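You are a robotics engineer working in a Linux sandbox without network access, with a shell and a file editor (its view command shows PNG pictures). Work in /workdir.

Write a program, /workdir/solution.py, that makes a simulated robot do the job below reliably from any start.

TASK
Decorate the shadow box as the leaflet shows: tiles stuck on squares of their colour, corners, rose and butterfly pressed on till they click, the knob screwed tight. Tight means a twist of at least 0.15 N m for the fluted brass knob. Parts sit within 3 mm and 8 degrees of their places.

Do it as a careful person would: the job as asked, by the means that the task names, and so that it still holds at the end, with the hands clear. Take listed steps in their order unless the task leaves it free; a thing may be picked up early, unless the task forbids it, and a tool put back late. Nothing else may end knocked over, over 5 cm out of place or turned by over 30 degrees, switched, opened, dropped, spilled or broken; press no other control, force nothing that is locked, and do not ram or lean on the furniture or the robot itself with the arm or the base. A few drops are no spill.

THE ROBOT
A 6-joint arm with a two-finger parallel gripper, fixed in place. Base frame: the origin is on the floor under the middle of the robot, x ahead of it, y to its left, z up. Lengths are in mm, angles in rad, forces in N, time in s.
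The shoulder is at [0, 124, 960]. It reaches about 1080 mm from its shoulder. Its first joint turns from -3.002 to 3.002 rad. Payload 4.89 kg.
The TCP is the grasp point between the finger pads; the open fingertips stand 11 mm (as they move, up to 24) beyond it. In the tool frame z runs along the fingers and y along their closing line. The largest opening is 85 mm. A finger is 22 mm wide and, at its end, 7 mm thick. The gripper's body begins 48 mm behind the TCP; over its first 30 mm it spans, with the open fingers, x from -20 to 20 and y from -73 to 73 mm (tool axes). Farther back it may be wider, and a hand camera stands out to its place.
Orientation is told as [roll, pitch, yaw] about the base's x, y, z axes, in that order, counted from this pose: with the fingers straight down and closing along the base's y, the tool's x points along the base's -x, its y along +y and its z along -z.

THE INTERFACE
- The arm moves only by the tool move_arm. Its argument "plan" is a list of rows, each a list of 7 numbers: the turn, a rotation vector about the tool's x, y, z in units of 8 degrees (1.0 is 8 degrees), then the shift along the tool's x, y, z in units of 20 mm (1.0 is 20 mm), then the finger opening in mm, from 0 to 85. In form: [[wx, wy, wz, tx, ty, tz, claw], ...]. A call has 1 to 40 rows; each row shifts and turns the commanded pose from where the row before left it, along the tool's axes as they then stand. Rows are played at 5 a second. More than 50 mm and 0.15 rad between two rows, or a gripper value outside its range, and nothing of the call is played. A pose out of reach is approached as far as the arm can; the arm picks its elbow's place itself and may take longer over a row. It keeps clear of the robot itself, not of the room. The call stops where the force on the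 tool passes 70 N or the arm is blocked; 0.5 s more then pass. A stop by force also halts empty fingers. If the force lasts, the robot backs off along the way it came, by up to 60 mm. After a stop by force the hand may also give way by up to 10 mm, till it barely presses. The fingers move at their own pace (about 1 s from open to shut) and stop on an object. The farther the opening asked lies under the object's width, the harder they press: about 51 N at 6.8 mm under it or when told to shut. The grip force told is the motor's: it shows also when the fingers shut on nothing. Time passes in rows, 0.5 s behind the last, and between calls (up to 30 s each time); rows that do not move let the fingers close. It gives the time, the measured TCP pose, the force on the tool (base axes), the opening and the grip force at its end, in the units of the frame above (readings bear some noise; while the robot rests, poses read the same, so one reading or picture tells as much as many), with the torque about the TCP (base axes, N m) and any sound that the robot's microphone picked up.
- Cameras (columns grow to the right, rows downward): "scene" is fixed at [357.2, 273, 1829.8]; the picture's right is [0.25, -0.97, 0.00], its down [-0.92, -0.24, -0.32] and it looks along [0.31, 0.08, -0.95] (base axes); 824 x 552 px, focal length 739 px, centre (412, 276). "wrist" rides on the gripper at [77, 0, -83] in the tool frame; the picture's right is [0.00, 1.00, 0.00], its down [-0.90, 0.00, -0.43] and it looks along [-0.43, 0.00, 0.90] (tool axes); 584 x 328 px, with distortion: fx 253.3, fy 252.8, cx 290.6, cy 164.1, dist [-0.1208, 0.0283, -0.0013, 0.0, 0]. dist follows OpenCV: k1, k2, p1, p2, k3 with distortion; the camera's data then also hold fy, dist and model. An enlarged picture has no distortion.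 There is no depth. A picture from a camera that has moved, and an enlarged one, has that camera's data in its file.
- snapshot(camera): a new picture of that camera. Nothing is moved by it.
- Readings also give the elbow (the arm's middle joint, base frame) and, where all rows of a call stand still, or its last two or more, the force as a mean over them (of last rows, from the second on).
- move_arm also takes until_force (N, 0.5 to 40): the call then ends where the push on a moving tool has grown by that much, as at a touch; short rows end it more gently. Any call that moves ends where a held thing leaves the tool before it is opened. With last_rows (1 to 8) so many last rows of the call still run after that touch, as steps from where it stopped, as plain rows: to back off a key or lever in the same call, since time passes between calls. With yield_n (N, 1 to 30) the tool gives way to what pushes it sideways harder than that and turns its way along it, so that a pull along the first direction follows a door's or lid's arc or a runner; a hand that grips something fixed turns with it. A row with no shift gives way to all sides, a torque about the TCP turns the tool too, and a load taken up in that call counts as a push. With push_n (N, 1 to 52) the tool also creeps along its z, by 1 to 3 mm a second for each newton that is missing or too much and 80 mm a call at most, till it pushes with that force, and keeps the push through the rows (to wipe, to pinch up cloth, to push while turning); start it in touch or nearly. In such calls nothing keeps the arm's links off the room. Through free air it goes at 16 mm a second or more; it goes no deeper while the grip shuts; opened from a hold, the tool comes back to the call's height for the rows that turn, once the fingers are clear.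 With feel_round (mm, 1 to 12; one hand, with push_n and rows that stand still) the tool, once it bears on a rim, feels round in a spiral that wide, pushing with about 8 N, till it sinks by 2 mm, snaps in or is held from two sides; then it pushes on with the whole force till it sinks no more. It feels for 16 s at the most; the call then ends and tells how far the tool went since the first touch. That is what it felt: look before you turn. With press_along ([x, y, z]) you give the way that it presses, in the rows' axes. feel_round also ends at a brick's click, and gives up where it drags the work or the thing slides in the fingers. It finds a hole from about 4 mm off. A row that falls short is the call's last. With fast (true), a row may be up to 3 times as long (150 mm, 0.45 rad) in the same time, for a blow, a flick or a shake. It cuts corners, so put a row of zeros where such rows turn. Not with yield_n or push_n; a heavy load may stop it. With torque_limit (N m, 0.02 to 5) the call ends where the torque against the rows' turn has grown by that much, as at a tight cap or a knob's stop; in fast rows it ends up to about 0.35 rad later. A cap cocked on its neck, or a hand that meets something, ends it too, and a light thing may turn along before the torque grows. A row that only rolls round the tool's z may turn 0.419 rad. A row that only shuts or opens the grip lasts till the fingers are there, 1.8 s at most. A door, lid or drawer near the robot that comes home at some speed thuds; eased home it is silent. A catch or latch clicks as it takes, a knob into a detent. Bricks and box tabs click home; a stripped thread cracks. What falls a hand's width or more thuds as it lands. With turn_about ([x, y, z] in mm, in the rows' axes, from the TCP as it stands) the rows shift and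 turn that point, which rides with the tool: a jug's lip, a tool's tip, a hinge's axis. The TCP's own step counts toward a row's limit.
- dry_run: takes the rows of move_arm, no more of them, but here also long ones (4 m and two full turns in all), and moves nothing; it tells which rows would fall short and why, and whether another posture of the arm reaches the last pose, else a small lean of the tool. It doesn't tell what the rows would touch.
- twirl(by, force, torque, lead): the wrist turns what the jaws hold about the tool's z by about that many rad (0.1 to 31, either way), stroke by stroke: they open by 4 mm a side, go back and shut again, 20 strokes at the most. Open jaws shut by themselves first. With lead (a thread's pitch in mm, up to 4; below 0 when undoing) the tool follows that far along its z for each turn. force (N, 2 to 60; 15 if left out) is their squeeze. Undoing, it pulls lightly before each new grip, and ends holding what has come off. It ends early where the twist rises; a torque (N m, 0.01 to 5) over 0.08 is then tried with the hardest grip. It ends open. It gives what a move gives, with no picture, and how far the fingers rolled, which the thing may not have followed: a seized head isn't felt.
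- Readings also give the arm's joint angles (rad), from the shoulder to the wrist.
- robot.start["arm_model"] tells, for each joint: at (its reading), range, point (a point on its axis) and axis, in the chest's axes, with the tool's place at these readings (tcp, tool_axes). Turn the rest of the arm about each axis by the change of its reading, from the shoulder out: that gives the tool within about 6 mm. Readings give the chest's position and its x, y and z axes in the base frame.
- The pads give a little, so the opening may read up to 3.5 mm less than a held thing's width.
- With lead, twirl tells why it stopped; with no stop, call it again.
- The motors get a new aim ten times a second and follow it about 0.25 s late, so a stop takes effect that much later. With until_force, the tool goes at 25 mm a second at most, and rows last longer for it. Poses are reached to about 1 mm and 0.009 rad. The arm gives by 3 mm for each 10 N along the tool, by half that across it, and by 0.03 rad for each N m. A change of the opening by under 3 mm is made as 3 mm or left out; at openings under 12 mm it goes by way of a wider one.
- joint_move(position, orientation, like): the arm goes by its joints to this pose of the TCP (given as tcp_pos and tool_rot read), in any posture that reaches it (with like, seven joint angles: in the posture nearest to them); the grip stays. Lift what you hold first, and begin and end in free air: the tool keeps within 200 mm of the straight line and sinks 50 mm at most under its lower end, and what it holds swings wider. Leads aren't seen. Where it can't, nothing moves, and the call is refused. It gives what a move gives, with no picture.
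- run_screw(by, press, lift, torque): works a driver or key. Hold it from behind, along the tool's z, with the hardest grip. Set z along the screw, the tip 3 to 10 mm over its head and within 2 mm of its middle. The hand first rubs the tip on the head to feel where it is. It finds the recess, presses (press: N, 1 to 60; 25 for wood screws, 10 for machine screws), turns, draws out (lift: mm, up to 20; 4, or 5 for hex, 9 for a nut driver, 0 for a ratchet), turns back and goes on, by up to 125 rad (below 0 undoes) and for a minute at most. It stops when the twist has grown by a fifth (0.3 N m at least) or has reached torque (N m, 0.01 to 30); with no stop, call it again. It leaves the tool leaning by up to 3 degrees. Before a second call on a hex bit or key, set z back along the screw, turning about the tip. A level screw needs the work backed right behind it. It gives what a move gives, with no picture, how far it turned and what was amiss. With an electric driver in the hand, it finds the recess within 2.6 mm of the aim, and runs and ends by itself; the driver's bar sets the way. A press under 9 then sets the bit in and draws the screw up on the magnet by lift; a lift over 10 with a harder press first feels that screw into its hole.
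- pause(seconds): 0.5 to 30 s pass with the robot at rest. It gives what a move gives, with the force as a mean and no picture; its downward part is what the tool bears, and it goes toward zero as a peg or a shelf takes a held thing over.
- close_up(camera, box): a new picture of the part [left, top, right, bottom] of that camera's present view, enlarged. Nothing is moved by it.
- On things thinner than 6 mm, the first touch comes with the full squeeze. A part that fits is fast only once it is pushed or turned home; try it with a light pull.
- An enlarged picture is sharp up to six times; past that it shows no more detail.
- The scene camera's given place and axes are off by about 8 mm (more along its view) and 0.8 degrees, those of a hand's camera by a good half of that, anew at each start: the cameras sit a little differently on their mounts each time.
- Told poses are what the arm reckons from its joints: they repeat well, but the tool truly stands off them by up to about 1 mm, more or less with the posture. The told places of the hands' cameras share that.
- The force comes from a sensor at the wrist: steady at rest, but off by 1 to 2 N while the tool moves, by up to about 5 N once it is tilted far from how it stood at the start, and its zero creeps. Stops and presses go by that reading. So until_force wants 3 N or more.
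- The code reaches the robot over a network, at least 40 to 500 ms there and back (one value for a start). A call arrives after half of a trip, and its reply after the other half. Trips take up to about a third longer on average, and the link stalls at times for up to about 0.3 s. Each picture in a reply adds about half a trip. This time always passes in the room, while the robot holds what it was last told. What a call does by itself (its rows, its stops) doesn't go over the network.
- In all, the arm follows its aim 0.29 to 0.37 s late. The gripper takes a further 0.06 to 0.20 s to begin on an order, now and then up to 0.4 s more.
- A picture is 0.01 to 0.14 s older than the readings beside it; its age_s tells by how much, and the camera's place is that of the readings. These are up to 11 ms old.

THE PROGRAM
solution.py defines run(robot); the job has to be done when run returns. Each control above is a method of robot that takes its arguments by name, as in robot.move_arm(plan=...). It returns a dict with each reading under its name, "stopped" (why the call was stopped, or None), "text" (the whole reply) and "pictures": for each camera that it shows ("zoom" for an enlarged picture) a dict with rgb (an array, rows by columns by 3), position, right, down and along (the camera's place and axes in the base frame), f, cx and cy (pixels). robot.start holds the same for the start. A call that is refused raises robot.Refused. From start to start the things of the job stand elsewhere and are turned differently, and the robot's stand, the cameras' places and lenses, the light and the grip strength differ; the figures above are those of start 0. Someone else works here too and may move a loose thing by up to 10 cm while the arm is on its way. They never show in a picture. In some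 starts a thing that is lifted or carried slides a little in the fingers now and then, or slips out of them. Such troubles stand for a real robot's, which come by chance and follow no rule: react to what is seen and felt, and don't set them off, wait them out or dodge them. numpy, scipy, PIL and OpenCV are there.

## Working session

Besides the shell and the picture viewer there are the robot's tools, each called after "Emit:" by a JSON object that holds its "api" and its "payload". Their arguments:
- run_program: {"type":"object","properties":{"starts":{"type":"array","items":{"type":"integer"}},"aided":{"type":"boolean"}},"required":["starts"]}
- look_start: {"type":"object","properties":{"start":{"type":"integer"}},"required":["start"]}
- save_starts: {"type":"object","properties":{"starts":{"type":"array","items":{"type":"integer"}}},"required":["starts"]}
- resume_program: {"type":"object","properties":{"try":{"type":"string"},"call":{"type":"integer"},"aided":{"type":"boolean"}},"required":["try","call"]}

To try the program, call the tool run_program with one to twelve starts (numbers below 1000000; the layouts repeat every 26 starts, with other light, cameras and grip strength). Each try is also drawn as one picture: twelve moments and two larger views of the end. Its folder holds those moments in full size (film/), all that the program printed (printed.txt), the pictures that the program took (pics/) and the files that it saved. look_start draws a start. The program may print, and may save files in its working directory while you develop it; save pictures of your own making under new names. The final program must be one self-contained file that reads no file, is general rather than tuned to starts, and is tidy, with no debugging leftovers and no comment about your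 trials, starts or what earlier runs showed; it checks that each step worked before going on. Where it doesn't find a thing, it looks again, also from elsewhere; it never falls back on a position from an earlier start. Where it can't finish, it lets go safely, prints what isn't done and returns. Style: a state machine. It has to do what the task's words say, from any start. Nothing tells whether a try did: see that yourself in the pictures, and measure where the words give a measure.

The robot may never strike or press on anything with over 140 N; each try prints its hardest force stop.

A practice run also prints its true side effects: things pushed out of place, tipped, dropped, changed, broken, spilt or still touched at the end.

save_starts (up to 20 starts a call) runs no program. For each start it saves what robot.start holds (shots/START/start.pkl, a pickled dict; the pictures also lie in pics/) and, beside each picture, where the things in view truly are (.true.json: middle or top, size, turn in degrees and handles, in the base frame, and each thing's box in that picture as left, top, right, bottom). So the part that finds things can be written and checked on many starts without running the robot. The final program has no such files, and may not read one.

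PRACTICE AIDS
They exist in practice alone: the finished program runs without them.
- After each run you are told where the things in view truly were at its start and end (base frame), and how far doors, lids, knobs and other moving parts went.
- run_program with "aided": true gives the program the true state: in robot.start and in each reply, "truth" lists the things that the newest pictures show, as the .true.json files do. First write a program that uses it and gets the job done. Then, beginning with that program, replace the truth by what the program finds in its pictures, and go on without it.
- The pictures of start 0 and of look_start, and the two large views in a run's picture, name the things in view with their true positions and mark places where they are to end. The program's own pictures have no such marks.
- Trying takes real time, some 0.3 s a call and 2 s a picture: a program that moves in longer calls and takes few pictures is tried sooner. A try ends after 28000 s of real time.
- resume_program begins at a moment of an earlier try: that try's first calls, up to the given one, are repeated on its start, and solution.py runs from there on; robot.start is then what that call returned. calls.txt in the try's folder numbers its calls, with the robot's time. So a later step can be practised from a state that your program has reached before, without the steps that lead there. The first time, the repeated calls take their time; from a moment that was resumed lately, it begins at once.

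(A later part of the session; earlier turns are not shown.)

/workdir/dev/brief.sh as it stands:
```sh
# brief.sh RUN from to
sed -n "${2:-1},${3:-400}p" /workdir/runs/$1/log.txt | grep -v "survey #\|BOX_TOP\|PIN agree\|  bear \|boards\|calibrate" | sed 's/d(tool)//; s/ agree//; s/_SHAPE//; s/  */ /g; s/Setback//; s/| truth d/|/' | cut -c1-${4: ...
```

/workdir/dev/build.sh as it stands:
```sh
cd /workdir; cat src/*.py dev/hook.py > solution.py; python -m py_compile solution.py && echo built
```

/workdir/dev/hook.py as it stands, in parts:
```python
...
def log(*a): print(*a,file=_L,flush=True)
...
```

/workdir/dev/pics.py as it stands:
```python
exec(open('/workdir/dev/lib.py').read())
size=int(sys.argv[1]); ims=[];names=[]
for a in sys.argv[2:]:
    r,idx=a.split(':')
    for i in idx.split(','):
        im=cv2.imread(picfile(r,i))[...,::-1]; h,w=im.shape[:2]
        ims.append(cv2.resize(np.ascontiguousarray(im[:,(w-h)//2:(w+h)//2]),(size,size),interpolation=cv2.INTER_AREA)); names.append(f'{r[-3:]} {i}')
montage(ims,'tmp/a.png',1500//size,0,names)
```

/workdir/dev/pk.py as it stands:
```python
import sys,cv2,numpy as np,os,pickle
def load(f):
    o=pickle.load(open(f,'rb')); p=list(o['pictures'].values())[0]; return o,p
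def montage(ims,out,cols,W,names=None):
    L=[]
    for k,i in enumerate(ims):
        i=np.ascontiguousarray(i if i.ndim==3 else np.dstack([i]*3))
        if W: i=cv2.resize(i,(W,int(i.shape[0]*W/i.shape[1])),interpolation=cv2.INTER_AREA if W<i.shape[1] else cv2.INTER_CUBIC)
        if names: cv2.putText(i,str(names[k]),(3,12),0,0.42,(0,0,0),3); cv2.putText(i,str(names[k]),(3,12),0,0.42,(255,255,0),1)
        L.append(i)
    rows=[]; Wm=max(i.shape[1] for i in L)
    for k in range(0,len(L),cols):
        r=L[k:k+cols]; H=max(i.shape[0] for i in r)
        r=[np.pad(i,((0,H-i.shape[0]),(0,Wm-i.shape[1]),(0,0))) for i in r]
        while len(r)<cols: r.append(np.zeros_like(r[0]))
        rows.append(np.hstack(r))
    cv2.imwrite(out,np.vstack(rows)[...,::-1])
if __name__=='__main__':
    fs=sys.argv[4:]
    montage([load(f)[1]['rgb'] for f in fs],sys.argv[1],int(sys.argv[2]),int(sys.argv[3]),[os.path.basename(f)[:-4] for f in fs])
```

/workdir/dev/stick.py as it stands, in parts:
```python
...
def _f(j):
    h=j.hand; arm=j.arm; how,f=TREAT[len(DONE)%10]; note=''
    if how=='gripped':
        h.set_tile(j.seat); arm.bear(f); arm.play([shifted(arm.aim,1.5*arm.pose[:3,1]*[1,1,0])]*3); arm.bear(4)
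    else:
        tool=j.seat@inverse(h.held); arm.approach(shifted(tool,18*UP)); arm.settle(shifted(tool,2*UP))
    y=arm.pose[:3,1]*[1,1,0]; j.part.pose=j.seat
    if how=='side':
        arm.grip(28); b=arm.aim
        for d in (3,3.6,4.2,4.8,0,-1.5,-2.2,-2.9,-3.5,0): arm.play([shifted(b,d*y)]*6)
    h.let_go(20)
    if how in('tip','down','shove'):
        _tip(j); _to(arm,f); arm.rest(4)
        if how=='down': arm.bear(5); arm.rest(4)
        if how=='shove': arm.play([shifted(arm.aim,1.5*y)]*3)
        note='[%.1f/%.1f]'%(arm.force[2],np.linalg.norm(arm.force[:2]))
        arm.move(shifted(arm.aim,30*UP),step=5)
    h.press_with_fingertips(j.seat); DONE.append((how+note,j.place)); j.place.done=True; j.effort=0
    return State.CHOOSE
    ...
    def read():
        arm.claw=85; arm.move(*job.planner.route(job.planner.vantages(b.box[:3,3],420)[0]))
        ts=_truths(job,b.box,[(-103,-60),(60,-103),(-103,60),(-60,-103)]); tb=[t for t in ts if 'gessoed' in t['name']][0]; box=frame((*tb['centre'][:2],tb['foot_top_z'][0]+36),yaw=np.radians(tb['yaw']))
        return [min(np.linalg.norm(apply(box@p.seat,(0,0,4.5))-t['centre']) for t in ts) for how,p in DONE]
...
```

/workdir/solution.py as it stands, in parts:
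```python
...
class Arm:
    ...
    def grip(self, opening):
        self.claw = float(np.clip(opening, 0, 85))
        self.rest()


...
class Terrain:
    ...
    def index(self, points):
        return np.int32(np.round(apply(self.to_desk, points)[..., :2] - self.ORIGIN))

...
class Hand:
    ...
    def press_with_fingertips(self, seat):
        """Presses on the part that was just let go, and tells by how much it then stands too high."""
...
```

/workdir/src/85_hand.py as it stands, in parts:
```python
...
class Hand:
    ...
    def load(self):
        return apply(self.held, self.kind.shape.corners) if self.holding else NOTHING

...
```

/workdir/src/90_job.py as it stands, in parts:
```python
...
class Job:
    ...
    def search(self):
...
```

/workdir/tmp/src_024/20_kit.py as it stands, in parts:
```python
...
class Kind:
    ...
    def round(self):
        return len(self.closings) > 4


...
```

```bash
cd /workdir; n=$(grep -n 'LOCATE.*corner' runs/035_start184/log.txt | sed -n 1p | cut -d: -f1); grep survey runs/035_start184/log.txt | head -2; sh dev/brief.sh 035_start184 $n $((n+28)) 150;  n=$(grep -n '136 N' runs/035_start184/log.txt | sed -n 1p | cut -d: -f1); sed -n "$((n-4)),$((n+22))p" runs/035_start184/log.txt | cut -c1-200
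```

```text
   survey #19 rose(-117,369)0.87 knob(-19,209)0.84 butt(45,332)0.83 corn(38,422)0.73 corn(-83,267)0.71 corn(-152,219)0.69 corn(-18,341)0.67
   survey #21 knob(-20,207)0.87 butt(43,331)0.87 rose(-117,369)0.87 keyh(168,314)0.86 corn(38,422)0.73 corn(-152,219)0.69 corn(-20,340)0.62 corn(363,276)0.44
LOCATE #463 corner
 locate[92] #467 corner 0.81 [630.7 772.4 730.7] yaw 45 tilt 0.0 | [0.64 0.27 0.16] yaw 0.2 tilt 0
 grasp open 24.0 lean 10 tooltilt 10 roll 0.0 slack 7
 fit[93] #470 CORNER 0.85 [-0.21 -0.48 0.04] [-0.1 0. -0.5] | [1.04 0.09 0.16] yaw 0.7 tilt 0
 took w 14.7 [ 4.36 0. 29.45]
 AIM #475 
 fit[96] #479 CORNER 0.87 [ 1.17 0. -0.21] [ 0. -0. 0.1] | [ 0.03 -0.75 0.4 ] yaw -0.1 tilt 1
 fit[97] #479 CORNER 0.88 [0.83 0.01 0.44] [ 0. -0. 0.2] | [ 0.5 -0.73 -0.18] yaw -0.3 tilt 1
 FASTEN #479 
 put_on [-0.53 -0.28 2.68] F [-0.07 -1.12 7.26]
 #492 move_arm {} z796.9 F [-3.58, -4.34, 22.51] M [-0.1, -0.12, 0.0] w 14.7 heard: snap
 fit[99] #500 CORNER 0.78 [-1.23 -0.72 0.22] [ 0. -0. 0.2] | [ 1.71 -1.94 -0.94] yaw 0.4 tilt 0
LOCATE #500 corner
 locate[100] #504 corner 0.83 [437. 567.8 735.9] yaw 173 tilt 11.2 | [0.29 0.09 0.21] yaw -0.1 tilt 11
 grasp open 24.0 lean 0 tooltilt 11 roll 0.5 slack 260
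 fit[101] #507 CORNER 0.94 [-0.46 -0.2 -0. ] [-0. 0. 0.3] | [0.75 0.12 0.29] yaw -0.5 tilt 11
 took w 14.7 [ 0.13 0. 28.65]
 LAY_DOWN #512 
LOCATE #517 corner
 locate[102] #521 corner 0.48 [502.1 599.2 756.6] yaw -168 tilt 29.5 | [-1.9 4.14 13.11] yaw -0.1 tilt 9
 !! locate ('no corner lies where one seemed to') w 85.1
 RECOVER #521 
LOCATE #525 corner
   survey #710 rose(-118,369)0.88 butt(42,333)0.87 keyh(167,315)0.86 knob(-20,207)0.79 corn(-86,267)0.52
  SEARCH #710 
   survey #712 rose(-118,369)0.88 butt(42,333)0.87 keyh(167,315)0.86 knob(-20,207)0.79 corn(-86,267)0.52 corn(372,-236)0.47
LOCATE #712 corner
   #714 move_arm {} z961.3 F [-21.7, 0.42, 8.71] M [-0.12, -0.33, -0.13] w 85.8 stops so far: 1, the hardest at 136 N | stopped in row 5: the force on the tool passed its limit at 136 N (the readings 
  !! locate Setback('the arm did not get there (stopped in row 5: the force on the tool passed its limit at 136 N (the readings are from after the stop); the commanded pose is now the measured one)') 
  RECOVER #714 
   survey #718 rose(-118,369)0.88 butt(42,333)0.87 keyh(167,315)0.86 knob(-20,207)0.79 corn(-86,267)0.52
  SEARCH #718 
  !! search Setback('the arm did not get there (it fell short)') w 85.1
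  RECOVER #719 
  SEARCH #719 
   survey #721 rose(-118,369)0.88 butt(42,333)0.87 keyh(167,315)0.86 knob(-20,207)0.79 corn(-86,267)0.52
  SEARCH #721 
   survey #723 rose(-118,369)0.88 butt(42,333)0.87 keyh(167,315)0.86 knob(-20,207)0.79 corn(-86,267)0.52
  SEARCH #723 
   survey #725 rose(-118,369)0.88 butt(42,333)0.87 keyh(167,315)0.86 knob(-20,207)0.79 corn(370,-253)0.55 corn(-86,267)0.52
LOCATE #725 corner
   #728 move_arm {} z955.8 F [-54.54, -1.84, -3.46] M [-0.17, -0.38, -0.13] w 81.9 stops so far: 2, the hardest at 211 N | stopped in row 22: the force on the tool passed its limit at 211 N (the readi
  !! locate Setback('the arm did not get there (stopped in row 22: the force on the tool passed its limit at 211 N (the readings are from after the stop); the commanded pose is now the measured one)')
  RECOVER #728 
   survey #732 rose(-118,369)0.88 butt(42,333)0.87 keyh(167,315)0.86 knob(-20,207)0.79 corn(-86,267)0.52
  SEARCH #732 
   survey #734 keyh(168,315)0.89 butt(43,334)0.87 rose(-118,370)0.86 knob(-20,207)0.79 corn(370,266)0.46
LOCATE #734 corner
   locate[127] #738 corner agree 0.17 [953.3 595.5 743.3] yaw 6 tilt 35.1 
  !! locate Setback('no corner lies where one seemed to') w 85.1
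```

```bash
cd /workdir; cat src/70_terrain.py; python dev/pics.py 300 035_start196:740,749,858,970,1073,736,841,956,1060 035_start192:$(grep 'ROSE_SHAPE' runs/035_start192/log.txt | sed -n 2p | sed 's/.*#\([0-9]*\).*/\1/'); grep -h ROSE_SHAPE runs/035_start196/log.txt | cut -c1-100 | grep -A1 -B0 '#858\|#970\|#1073'
```

```text
# ---------------------------------------------------------------- keeping clear

TABLE = np.array([[-190, -500], [400, -500], [400, 600], [-190, 600]])
LEAFLET = np.linspace(np.linspace((142, -208, 0), (142, 208, 0), 20),
                      np.linspace((272, -208, 266), (272, 208, 266), 20), 50)
HEAP_HEIGHT = 70.0
USUAL_TABLE_HEIGHT = 730.0
NOTHING = np.zeros((0, 3))


def ball(radius):
    directions = grid(*[(-1, 0, 1)] * 3)
    return radius * unit(directions[directions.any(1)])


@lru_cache(maxsize=64)
def hand_points(opening):
    """Points round the gripper and its camera, and how much room each is to have beneath it."""
    tip, inner = tip_length(opening), opening / 2
    tips = grid(np.linspace(-11, 11, 7), [inner, inner + 4, inner + 8], [tip])
    finger = np.vstack([grid([-12, 0, 12], [inner, inner + 14], [tip - 15]),
                        grid([-16, 0, 16], [inner + 10, inner + 28], [tip - 36])])
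    body = np.vstack([grid([-22, 22], [0, 30, 55 + opening / 4], [-45]),
                      grid([-22, 0, 22], [50, 72], [-78]), grid([-40, 40], [0, 30], [-80]),
                      ball(28) + (82, 0, -93), ball(28) + (-52, 0, -120)])
    points = np.vstack([tips, finger, body])
    room = np.repeat([0.5, 2.0, 5.0], [len(tips), len(finger), len(body)])
    return np.vstack([points, points * [1, -1, 1]]), np.r_[room, room]


class Terrain:
    """A map, in 1 mm cells, of how high things stand on the table."""

    ORIGIN = np.array([-420, -720])

    def __init__(self, desk):
        self.to_desk = inverse(desk)
        self.cells = np.full((900, 1440), desk[2, 3], np.float32)

    def index(self, points):
        return np.int32(np.round(apply(self.to_desk, points)[..., :2] - self.ORIGIN))

    def add(self, points, grow=0):
        """Raises the ground under a convex body to the height of its top."""
        polygon = cv2.convexHull(self.index(points))[:, 0]
        low, high = np.maximum(polygon.min(0) - grow - 1, 0), np.maximum(polygon.max(0) + grow + 2, 0)
        window = self.cells[low[0]:high[0], low[1]:high[1]]
        if window.size:
            mask = np.zeros(window.shape, np.uint8)
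            polygon = [np.int32(polygon - low)[:, ::-1]]
            cv2.fillPoly(mask, polygon, 1)
            cv2.polylines(mask, polygon, True, 1, max(2 * grow, 1))
            window[mask > 0] = np.maximum(window[mask > 0], points[:, 2].max())

    def add_shape(self, shape, pose, grow):
        for solid in shape.solids:
            self.add(apply(pose, solid.reshape(-1, 3)), grow)

    def height(self, points):
        index = np.clip(self.index(points), 0, np.array(self.cells.shape) - 1)
        return self.cells[index[..., 0], index[..., 1]]

    def room(self, points):
        return points[..., 2] - self.height(points)

    def overlap(self, shape, pose):
        """How deep, on average, a body would stand in the ground."""
        return np.clip(-self.room(apply(pose, shape.points[::4])) - 2.5, 0, 10).mean()

    def level_round(self, points):
        """How far round each point the ground is level."""
        steps = cv2.morphologyEx(self.cells, cv2.MORPH_GRADIENT, np.ones((3, 3)))
        return ndimage.distance_transform_edt(steps < 0.1)[tuple(self.index(points).T)]


class Bench:
    """What is known of the table and the things on it."""

    def __init__(self, desk, box):
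        self.desk = desk
        self.box = box
        self.places = []
        self.loose = []
        self.heaps = []

    def ground(self, grow=0):
        """What a part may lie on."""
        terrain = Terrain(self.desk)
        for side in (-1, 1):
            board = raised(rectangle(*BOARD_HALF) + (0, side * BOARD_APART), BOARD_HEIGHT)
            terrain.add(apply(self.desk, board), max(grow - 1, 0))
        terrain.add(apply(self.box, raised(rectangle(BOX_HALF), -BOX_DEPTH)))
        terrain.add_shape(BOX_TOP, self.box, grow)
        return terrain

    def fixed(self, grow=1):
        """All that the hand must not touch."""
        terrain = self.ground(grow)
        for place in self.places:
            if place.done:
                terrain.add_shape(place.kind.shape, self.box @ place.seat, grow)
            elif place.entry:
                terrain.add(apply(self.box @ place.seat, raised(circle(POST_RADIUS), 0)), grow)
                if place.kind is KNOB:
                    terrain.add(apply(self.box @ place.seat, raised(circle(3), place.entry)), grow)
                else:
                    terrain.add_shape(PIN, self.box @ place.seat @ frame(place.pin), grow)
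        for ledge in LEAFLET[1:]:
            terrain.add(apply(self.desk, np.vstack([ledge, ledge + (150, 0, 0)])), 10)
        for wall in (grid([TABLE[1, 0], 480], [-720, 720], [900]), grid([-420, 480], [TABLE[2, 1], 720], [900])):
            terrain.add(apply(self.desk, wall))
        for heap in self.heaps:
            terrain.add(heap)
        return terrain

    def crowded(self, grow, without=None):
        """The same with the loose parts."""
        terrain = self.fixed(grow)
        for part in self.loose:
            if part is not without:
                terrain.add_shape(part.kind.shape, part.pose, grow + 2)
        return terrain

    def over_box(self, point):
        return abs(apply(inverse(self.box), point)[:2]).max() < BOX_HALF

    def on_table(self, point, margin=0.0):
        local = apply(inverse(self.desk), point)[..., :2]
        return np.all((local > TABLE[0] + margin) & (local < TABLE[2] - margin), axis=-1)


   fit[166] #858 ROSE_SHAPE agree 0.65 d(tool) [-0.11 -0.    0.  ] [0. 0. 0.] 
   fit[167] #858 ROSE_SHAPE agree 0.77 d(tool) [-1.44  0.03  2.  ] [-0.  0. -0.] 
   fit[169] #908 ROSE_SHAPE agree 0.62 d(tool) [-0.18  0.25  0.05] [ 0. -0.  0.] 
--
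   fit[178] #970 ROSE_SHAPE agree 0.58 d(tool) [-0.11 -0.01 -0.  ] [-0. -0.  0.] 
   fit[179] #970 ROSE_SHAPE agree 0.89 d(tool) [-2.38  0.03  3.16] [-0. -0. -0.] 
   fit[181] #1008 ROSE_SHAPE agree 0.61 d(tool) [-1.43  0.41  0.67] [ 0. -0.  0.] 
--
   fit[190] #1073 ROSE_SHAPE agree 0.71 d(tool) [-0.2   0.01  0.  ] [ 0. -0.  0.] 
   fit[191] #1073 ROSE_SHAPE agree 0.79 d(tool) [-1.28  0.02  1.56] [-0. -0. -0.] 
   fit[193] #1091 ROSE_SHAPE agree 0.81 d(tool) [-0.27  0.29  0.  ] [0. 0. 0.] 
```

View /workdir/tmp/a.png

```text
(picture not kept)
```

```bash
cd /workdir; cat > dev/t30.py <<'EOF'
import re,glob,numpy as np,collections
rows=[];H=collections.defaultdict(list)
for f in sorted(glob.glob('runs/0[23][0-9]*/log.txt')):
    if f[5:8]<'025': continue
    L=open(f).read().split('\n')
    for i,l in enumerate(L):
        if l.startswith('  FASTEN') and 'fit[' in L[i-1] and 'fit[' in L[i-2]:
            m=[re.search(r'#(\d+) (\w+) agree ([-\d.]+) d\(tool\) \[([^\]]*)\] \[([^\]]*)\](?: \| truth d \[([^\]]*)\] yaw (\S+) tilt (\S+))?',x) for x in L[i-2:i]]
            if m[0][2]!=m[1][2]: continue
            a,b=float(m[0][3]),float(m[1][3]); d0,d1=[np.array(x[4].split(),float) for x in m]
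            p=next((x for x in L[i+1:i+4] if 'put_on' in x),None); z=float(re.search(r'\[([^\]]*)\]',p)[1].split()[2]) if p else np.nan
            t=np.array(m[0][6].split(),float) if m[0][6] else None
            used=b>a+0.06
            zl=z+(d1[2] if used else 0)
            H[m[0][2]].append(zl)
            if used or (t is not None and (abs(t[2])>1.6 or float(m[0][8])>16)) or abs(d0[0])>2.0: print(f[5:17],m[0][1],m[0][2][:5],a,b,'USED' if used else '    ','lvl x %.1f'%d0[0],'sunk z %.1f'%d1[2],'touch(level) %.1f'%zl,'truth',t,m[0][8])
for k,v in H.items(): print(k,len(v),np.round(np.nanpercentile(v,[0,5,25,50,75,95,100]),1))
EOF
python dev/t30.py; for s in 186 187 188 191 192; do echo $s; sed -n '/^SCORE/,$p' runs/035_start$s/log.txt | grep -v '^SCORE\|^  File\|^    \|Trace' | cut -c1-200; done
```

```text
025_start136 298 KNOB_ 0.61 0.82 USED lvl x 0.1 sunk z 2.6 touch(level) 8.3 truth None None
026_start130 113 TILE_ 0.97 1.0      lvl x 1.1 sunk z 3.0 touch(level) 2.3 truth [-1.29  1.33  1.68] 0
026_start132 210 KNOB_ 0.71 0.79 USED lvl x 0.1 sunk z 2.1 touch(level) 8.0 truth None None
026_start136 209 TRIM_ 0.97 0.97      lvl x -0.2 sunk z 0.0 touch(level) -0.1 truth [ 1.01 -0.44 -1.85] 1
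026_start142 246 KNOB_ 0.77 0.86 USED lvl x -0.0 sunk z 2.0 touch(level) 8.6 truth None None
026_start142 383 ROSE_ 0.85 0.91 USED lvl x 0.0 sunk z 1.8 touch(level) 2.5 truth None None
027_start167 590 CORNE 0.82 0.9 USED lvl x -0.1 sunk z 2.5 touch(level) 1.6 truth [ 1.15  0.98 -0.79] 0
027_start169 245 TILE_ 0.8 1.0 USED lvl x 0.8 sunk z 3.6 touch(level) 2.7 truth [-0.88  0.31  1.93] 0
027_start169 426 TILE_ 0.94 1.0      lvl x 1.2 sunk z 2.7 touch(level) 2.6 truth [-2.08 -0.37  2.12] 1
027_start169 562 CORNE 0.9 0.9      lvl x -0.3 sunk z -0.5 touch(level) 0.9 truth [ 0.49 -1.17 -1.96] 0
027_start169 699 TRIM_ 0.97 0.98      lvl x -0.3 sunk z 0.8 touch(level) -0.1 truth [ 0.05 -0.03 -2.32] 1
027_start171 40 TILE_ 0.79 0.97 USED lvl x 1.7 sunk z 3.6 touch(level) 3.6 truth [-1.63 -1.35  2.92] 0
027_start171 300 TILE_ 0.78 0.99 USED lvl x 0.8 sunk z 3.6 touch(level) 2.0 truth [-1.51 -0.91  1.59] 0
027_start171 422 CORNE 0.81 0.9 USED lvl x 2.4 sunk z 2.4 touch(level) 3.8 truth [-1.02 -1.82  1.33] 1
027_start171 465 CORNE 0.88 0.88      lvl x -0.5 sunk z -0.8 touch(level) 0.8 truth [ 0.41 -0.6  -1.73] 1
027_start171 550 CORNE 0.8 0.82      lvl x 0.2 sunk z -0.7 touch(level) 0.1 truth [ 1.15 -1.21 -2.62] 1
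027_start172 628 TRIM_ 0.61 0.95 USED lvl x 0.1 sunk z 4.5 touch(level) 4.2 truth [0.31 0.1  3.51] 0
027_start172 722 ROSE_ 0.54 0.67 USED lvl x -0.5 sunk z 2.1 touch(level) 5.7 truth None None
027_start173 614 TRIM_ 0.57 0.96 USED lvl x 0.7 sunk z 4.2 touch(level) 4.0 truth [0.65 1.04 2.43] 1
027_start173 643 KNOB_ 0.7 0.81 USED lvl x 0.0 sunk z 2.2 touch(level) 7.9 truth None None
027_start173 687 ROSE_ 0.74 0.85 USED lvl x -0.4 sunk z 1.7 touch(level) -0.7 truth None None
027_start174 40 TILE_ 0.52 0.97 USED lvl x -2.6 sunk z 3.7 touch(level) 3.5 truth [ 3.48 -0.57  3.18] 0
027_start174 264 TILE_ 0.5 0.96 USED lvl x 2.3 sunk z 5.7 touch(level) 5.2 truth [-3.22 -0.39  4.87] 1
027_start174 617 TRIM_ 0.98 0.98      lvl x -0.1 sunk z 0.1 touch(level) -0.1 truth [ 0.77 -1.08 -2.24] 0
027_start176 539 CORNE 0.89 0.92      lvl x 0.4 sunk z 0.6 touch(level) 1.4 truth [-0.   -1.33 -1.71] 0
027_start176 845 ROSE_ 0.71 0.8 USED lvl x -0.1 sunk z 1.4 touch(level) 5.3 truth None None
027_start177 187 TILE_ 1.0 1.0      lvl x -1.2 sunk z -0.4 touch(level) -0.9 truth [ 0.78 -0.53 -1.85] 1
027_start177 720 ROSE_ 0.64 0.75 USED lvl x 0.3 sunk z 1.6 touch(level) 0.7 truth None None
027_start178 160 TILE_ 0.85 1.0 USED lvl x 1.0 sunk z 3.1 touch(level) 3.0 truth [-2.83  0.07  2.43] 0
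027_start178 307 TILE_ 0.99 1.0      lvl x 1.0 sunk z 2.5 touch(level) 1.8 truth [-2.73 -0.27  1.87] 1
027_start178 659 TRIM_ 0.97 0.97      lvl x -0.4 sunk z -0.0 touch(level) -0.3 truth [-1.09 -0.12 -1.79] 0
027_start178 698 KNOB_ 0.72 0.81 USED lvl x 0.3 sunk z 2.3 touch(level) 7.6 truth None None
027_start178 798 ROSE_ 0.78 0.86 USED lvl x -0.3 sunk z 1.4 touch(level) 0.6 truth None None
027_start179 196 TILE_ 0.93 0.92      lvl x -1.0 sunk z -0.0 touch(level) -0.4 truth [ 2.19  0.15 -1.72] 2
027_start179 616 TRIM_ 0.96 0.96      lvl x -0.1 sunk z 0.1 touch(level) 0.3 truth [ 1.45  0.59 -1.88] 0
027_start179 710 ROSE_ 0.61 0.7 USED lvl x -0.1 sunk z 1.5 touch(level) 0.9 truth None None
027_start180 484 CORNE 0.87 0.95 USED lvl x -0.2 sunk z 0.5 touch(level) 2.1 truth [-0.61  0.97 -0.95] 0
028_start171 168 TRIM_ 0.94 0.96      lvl x -0.3 sunk z 0.3 touch(level) -0.1 truth [ 0.77 -1.85 -2.07] 0
028_start180 243 TRIM_ 0.98 0.98      lvl x -0.1 sunk z 0.1 touch(level) -0.1 truth [ 0.    0.41 -2.34] 0
035_start181 104 TILE_ 0.86 1.0 USED lvl x 0.7 sunk z 3.5 touch(level) 2.0 truth [-1.71  0.47  1.72] 0
035_start181 724 TRIM_ 0.93 0.94      lvl x -0.6 sunk z -0.7 touch(level) -0.6 truth [-1.31  0.7  -1.64] 0
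035_start181 752 KNOB_ 0.76 0.83 USED lvl x 0.3 sunk z 2.5 touch(level) 8.5 truth None None
035_start181 802 ROSE_ 0.68 0.77 USED lvl x 0.1 sunk z 1.2 touch(level) -0.2 truth None None
035_start185 587 CORNE 0.96 0.95      lvl x 3.3 sunk z 2.9 touch(level) 2.2 truth [0.43 0.3  0.18] 1
035_start185 679 KNOB_ 0.67 0.75 USED lvl x 0.3 sunk z 2.5 touch(level) 13.6 truth None None
035_start185 794 ROSE_ 0.76 0.86 USED lvl x -0.1 sunk z 1.8 touch(level) 6.1 truth None None
035_start186 654 TRIM_ 0.96 0.96      lvl x 0.0 sunk z 0.2 touch(level) 0.4 truth [-0.48 -2.41 -1.72] 0
035_start186 683 KNOB_ 0.64 0.79 USED lvl x 0.9 sunk z 2.6 touch(level) 8.4 truth None None
035_start186 770 ROSE_ 0.71 0.8 USED lvl x -0.2 sunk z 1.5 touch(level) 0.5 truth None None
035_start187 124 TILE_ 1.0 1.0      lvl x -0.1 sunk z 1.7 touch(level) 1.2 truth [0.47 0.21 1.61] 0
035_start187 298 TILE_ 1.0 1.0      lvl x 1.8 sunk z 2.0 touch(level) 2.4 truth [ 1.45 -0.02  2.61] 2
035_start187 342 TILE_ 0.8 0.97 USED lvl x 2.1 sunk z 3.0 touch(level) 2.6 truth [ 1.22 -0.32  3.15] 1
035_start187 758 ROSE_ 0.68 0.8 USED lvl x 0.0 sunk z 2.0 touch(level) 1.1 truth None None
035_start188 210 TILE_ 1.0 1.0      lvl x -0.2 sunk z 0.7 touch(level) -0.1 truth [ 0.76  0.02 -2.04] 0
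035_start188 253 TILE_ 1.0 1.0      lvl x -0.5 sunk z 0.9 touch(level) -0.4 truth [ 0.88 -0.29 -1.8 ] 0
035_start188 376 TILE_ 1.0 1.0      lvl x -1.3 sunk z -0.9 touch(level) -0.9 truth [ 0.38  0.52 -2.72] 2
035_start188 488 CORNE 0.9 0.9      lvl x 0.4 sunk z -2.2 touch(level) 2.1 truth [ 0.7  -0.56 -1.72] 4
035_start188 631 CORNE 0.83 0.89 USED lvl x -0.4 sunk z 1.1 touch(level) 3.0 truth [ 0.92 -0.89 -1.49] 0
035_start188 770 ROSE_ 0.53 0.73 USED lvl x -0.0 sunk z 2.4 touch(level) 0.2 truth None None
035_start189 626 TRIM_ 0.97 0.97      lvl x -0.4 sunk z 0.5 touch(level) 0.2 truth [ 0.92 -1.19 -1.91] 0
035_start189 784 KNOB_ 0.61 0.74 USED lvl x 0.3 sunk z 2.9 touch(level) 13.8 truth None None
035_start189 870 ROSE_ 0.72 0.84 USED lvl x -0.1 sunk z 1.7 touch(level) 0.9 truth None None
035_start190 165 TILE_ 0.61 0.96 USED lvl x 1.8 sunk z 4.8 touch(level) 3.4 truth [-2.22 -0.92  2.94] 0
035_start190 569 CORNE 0.79 0.9 USED lvl x 0.3 sunk z 2.5 touch(level) 7.8 truth [-1.36  0.07  0.4 ] 0
035_start190 656 KNOB_ 0.64 0.77 USED lvl x 0.1 sunk z 2.1 touch(level) 8.3 truth None None
035_start190 741 ROSE_ 0.59 0.67 USED lvl x -0.3 sunk z 1.2 touch(level) 5.8 truth None None
035_start191 284 TILE_ 1.0 1.0      lvl x 0.9 sunk z 1.8 touch(level) 2.1 truth [-1.1  -1.11  1.89] 0
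035_start191 370 TILE_ 0.86 0.99 USED lvl x 1.1 sunk z 3.3 touch(level) 2.7 truth [-0.21 -1.93  3.01] 0
035_start191 413 TILE_ 0.96 0.99      lvl x 1.4 sunk z 2.4 touch(level) 2.9 truth [-0.2  -2.27  3.24] 0
035_start191 773 ROSE_ 0.54 0.69 USED lvl x -0.4 sunk z 2.0 touch(level) 6.5 truth None None
035_start192 44 TILE_ 1.0 1.0      lvl x -0.7 sunk z -0.6 touch(level) -1.4 truth [ 0.61  0.03 -2.24] 0
035_start196 628 TRIM_ 0.95 0.96      lvl x -0.3 sunk z -0.9 touch(level) 1.1 truth [ 0.76 -0.31 -2.58] 1
035_start196 749 ROSE_ 0.56 0.85 USED lvl x -0.1 sunk z 3.5 touch(level) 6.1 truth None None
035_start196 858 ROSE_ 0.65 0.77 USED lvl x -0.1 sunk z 2.0 touch(level) 6.0 truth None None
035_start196 970 ROSE_ 0.58 0.89 USED lvl x -0.1 sunk z 3.2 touch(level) 5.9 truth None None
035_start196 1073 ROSE_ 0.71 0.79 USED lvl x -0.2 sunk z 1.6 touch(level) 0.4 truth None None
TILE_SHAPE 301 [-1.4 -0.3  0.2  0.5  0.7  2.1  5.2]
TRIM_SHAPE 33 [-0.6 -0.4 -0.1  0.3  0.6  4.1  4.5]
KNOB_SHAPE 27 [ 6.7  7.1  7.8  8.2  8.4 12.2 13.8]
BUTTERFLY_SHAPE 24 [-1.2 -0.9  0.1  0.3  0.8  1.8  6.1]
ROSE_SHAPE 31 [-1.5 -0.7  0.4  0.7  5.7  6.1  6.5]
CORNER_SHAPE 94 [0.2 0.9 1.6 1.9 2.2 2.8 7.8]
186
   #909 move_arm {} z852.8 F [0.6, -0.4, 0.4] M [0.04, 0.07, 0.02] w 30.0 stopped in row 10: the held thing left the tool; the commanded pose is now the measured one
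<run_path>.Setback: the arm did not get there (stopped in row 10: the held thing left the tool; the commanded pose is now the measured one)

187
188
   #943 move_arm {} z907.1 F [0.8, 0.3, -1.6] M [-0.02, 0.1, -0.02] w 29.9 heard: thud | stopped in row 19: the held thing left the tool; the commanded pose is now the measured one
<run_path>.Setback: the arm did not get there (stopped in row 19: the held thing left the tool; the commanded pose is now the measured one)

191
   #912 move_arm {} z952.5 F [-0.1, -0.9, 0.6] M [0.14, 0.01, 0.04] w 30.4 heard: crash, thud, thud | stopped in row 39: the held thing left the tool; the commanded pose is now the measured one
   #913 move_arm {} z803.1 F [-8.81, -8.77, 43.31] M [-0.76, 0.06, 0.04] w 29.7 heard: thud
<run_path>.Setback: the arm did not get there (it fell short)

192
   #893 move_arm {} z818.0 F [0.6, 0.2, 1.5] M [-0.09, 0.09, -0.03] w 30.4 stopped in row 6: the held thing left the tool; the commanded pose is now the measured one
<run_path>.Setback: the arm did not get there (stopped in row 6: the held thing left the tool; the commanded pose is now the measured one)
```

```bash
cd /workdir; grep 'LOCATE\|put_on\|bear 3.5\|press_on\|!!\|AIM' runs/035_start187/log.txt | tr -d '\n' | sed 's/LOCATE/\n/g; s/  */ /g' | cut -c1-230; echo; python - <<'EOF'
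exec(open('dev/lib.py').read())
import pickle
d=pickle.load(open('runs/035_start187/data.pkl','rb'))
last=None
for n,s in d['snaps'].items():
    s=pickle.loads(s); done={i for i,x in enumerate(s['done']) if x}
    print(n,done-(last or set()),s['box'][:2,3].round(1),end=' | '); last=done
EOF
ls runs/035_start187/pics | tail -24 | tr '\n' ' '
```

```text
 #25 teal tile AIM #37 AIM #41 put_on [ 0.09 0.42 -0.36] F [-1.18 -0.1 5.45] bear 3.5 [ 0.25 -0.99 2.98] z 799.0 press_on -0.04
 #64 teal tile AIM #76 put_on [0.52 0.03 0.39] F [-0.15 -0.77 4.63] bear 3.5 [-0.16 0.53 2.85] z 799.2 press_on 0.15
 #104 pink tile AIM #120 put_on [0.26 0.14 1.2 ] F [-1.75 -0.33 6.51] bear 3.5 [-0.54 -0.51 2.39] z 799.2 press_on 0.17
 #145 teal tile AIM #159 put_on [-0.11 -0.29 0.62] F [-0.7 -0.58 4.6 ] bear 3.5 [ 0.29 -0.08 3.24] z 799.1 press_on 0.03
 #186 teal tile AIM #198 put_on [0.4 0.33 0.68] F [-1.04 -0.31 5.1 ] bear 3.5 [-0.29 -0.51 3.16] z 799.1 press_on 0.03
 #227 pink tile AIM #243 put_on [0.62 0.1 2.83] F [-1.53 -1.15 6.67] put_on [0.11 0.44 2.73] F [-0.98 -0.12 4.65] bear 3.5 [-0.08 0.02 2.32] z 799.3 press_on 0.22
 #282 pink tile AIM #294 put_on [ 0.17 -0.04 2.42] F [-1.17 -1.2 4.6 ] put_on [-0.3 -0.4 1.97] F [-1.38 -0.52 4.8 ] bear 3.5 [-0.65 0.14 2.23] z 799.1 press_on 0.04
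 #326 pink tile AIM #338 put_on [ 0.32 -0.16 -0.35] F [-0.88 -1.05 4.64] bear 3.5 [-0.12 -0.64 3.01] z 799.1 press_on 0.04
 #365 teal tile AIM #378 put_on [-0.14 -0.17 0.2 ] F [-1.41 -0.53 4.54] bear 3.5 [-0.32 -0.66 2.71] z 799.3 press_on 0.23
 #410 pink tile AIM #425 put_on [-0.1 -0.01 0.82] F [-1.26 -0.49 6.1 ] bear 3.5 [ 0.32 -0.71 2.3 ] z 798.8 press_on -0.23
 #449 corner AIM #461 put_on [-0.07 -0.03 1.9 ] F [-1.07 -0.64 6. ]
 #488 corner
 #505 corner AIM #517 put_on [0.71 0.18 1.58] F [-0.99 -0.47 4.72]
 #536 corner AIM #549 put_on [0.08 0.11 1.29] F [-0.13 0.53 4.62]
 #575 corner AIM #587 put_on [ 0.01 -0.29 2.33] F [-1. -0.62 5.01]
 #612 keyhole trim
 #629 keyhole trim AIM #641 put_on [ 0.64 -0.09 0.11] F [-0.51 -1.06 6.39]
 #655 knob AIM #668 put_on [-0.03 -0.15 8.05] F [-0.46 -0.39 5.61] bear 3.5 [-0.14 0.05 2.66] z 829.3 press_on 0.23
 #707 butterfly AIM #719 put_on [ 0.58 -0.21 0.89] F [-0.21 -0.49 4.98]
 #742 rose AIM #754 put_on [ 0.76 0.16 -0.93] F [1. 0.13 4.55]

25 set() [631.3 350.8] | 64 {8} [576.9 343.5] | 104 {4} [577.1 343.2] | 145 {3} [577.1 343.3] | 186 {6} [576.9 343.5] | 227 {2} [577.  343.4] | 282 {1} [577.3 343.2] | 326 {5} [576.7 343.3] | 363 {7} [576.5 343. ] | 365 set() [576.5 343. ] | 406 {0} [576.6 343. ] | 408 set() [576.6 343. ] | 410 set() [576.6 343. ] | 449 {9} [576.2 343. ] | 488 {13} [577.  342.8] | 505 set() [577.  342.8] | 536 {10} [576.7 342.8] | 575 {12} [576.2 342.8] | 612 {11} [576.2 343.2] | 629 set() [576.2 343.2] | 655 {14} [576.6 342.7] | 707 {15} [576.8 342.8] | 742 {17} [576.1 343. ] | 776 {16} [576.1 342.8] | 809_zoom.json 809_zoom.png 816_zoom.json 816_zoom.png 817_zoom.json 817_zoom.png 818_zoom.json 818_zoom.png 836_zoom.json 836_zoom.png 837_zoom.json 837_zoom.png 842_zoom.json 842_zoom.png 843_zoom.json 843_zoom.png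 844_zoom.json 844_zoom.png 845_zoom.json 845_zoom.png 948_zoom.json 948_zoom.png 949_zoom.json 949_zoom.png 
```

View /workdir/runs/035_start187/film.png

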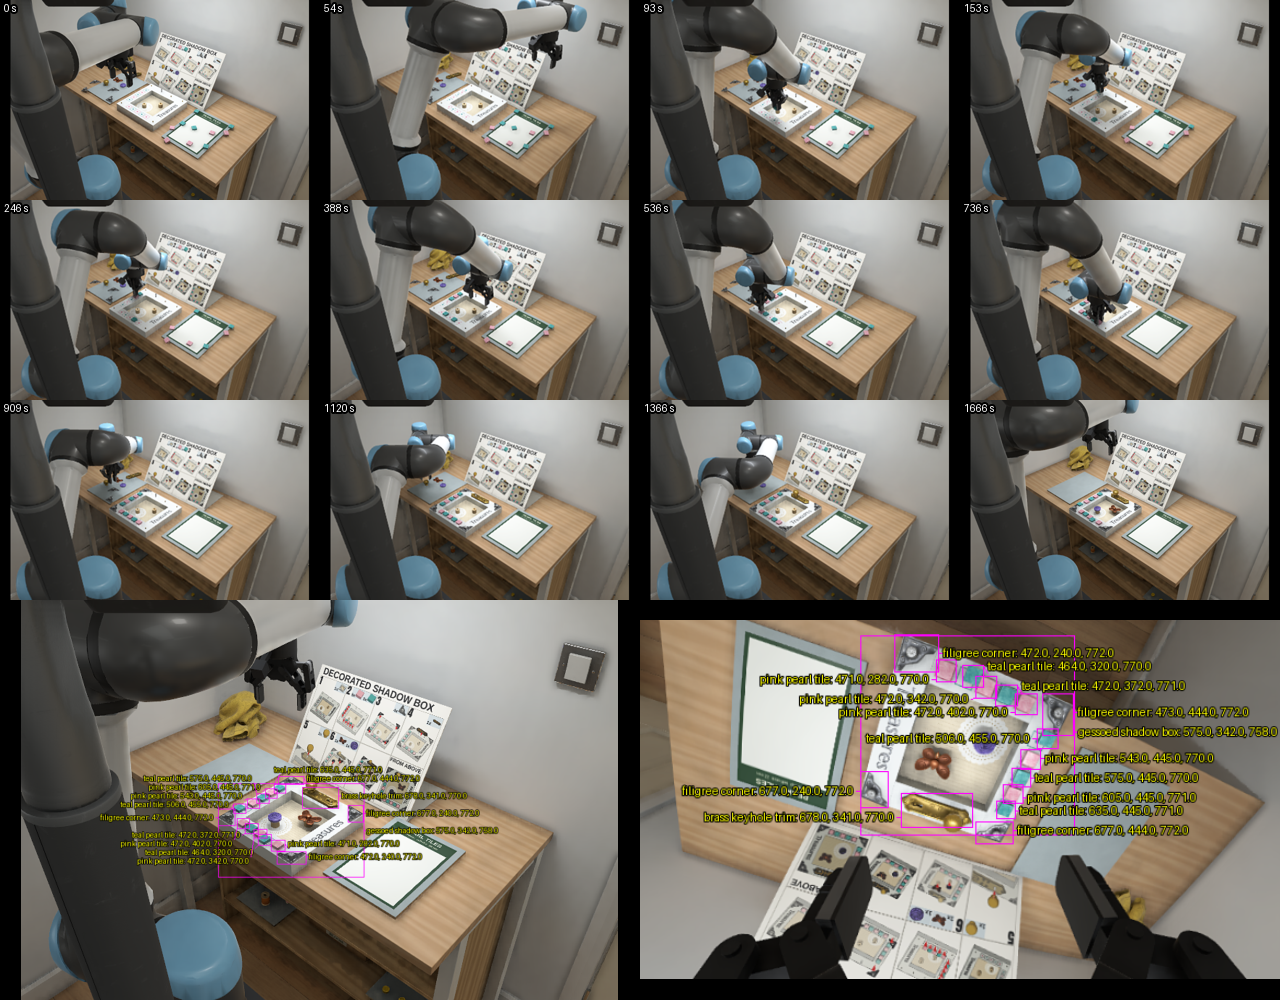

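```bash
cd /workdir; python - <<'EOF'
s=open('dev/stick.py').read()
a=s.index('TREAT='); b=s.index('\n',a)
s=s[:a]+"TREAT=[('tip',f) for f in (3,5,2,7.5,3,5,2,7.5,3,5)]; DONE=[]"+s[b:]
s=s.replace("    h.press_with_fingertips(j.seat); DONE.append((how+note","    arm.grip(70); DONE.append((note")
open('dev/stick.py','w').write(s)
EOF
sh dev/build.sh; cat dev/stick.py >> solution.py; python -c "import solution"
```

```text
built
```

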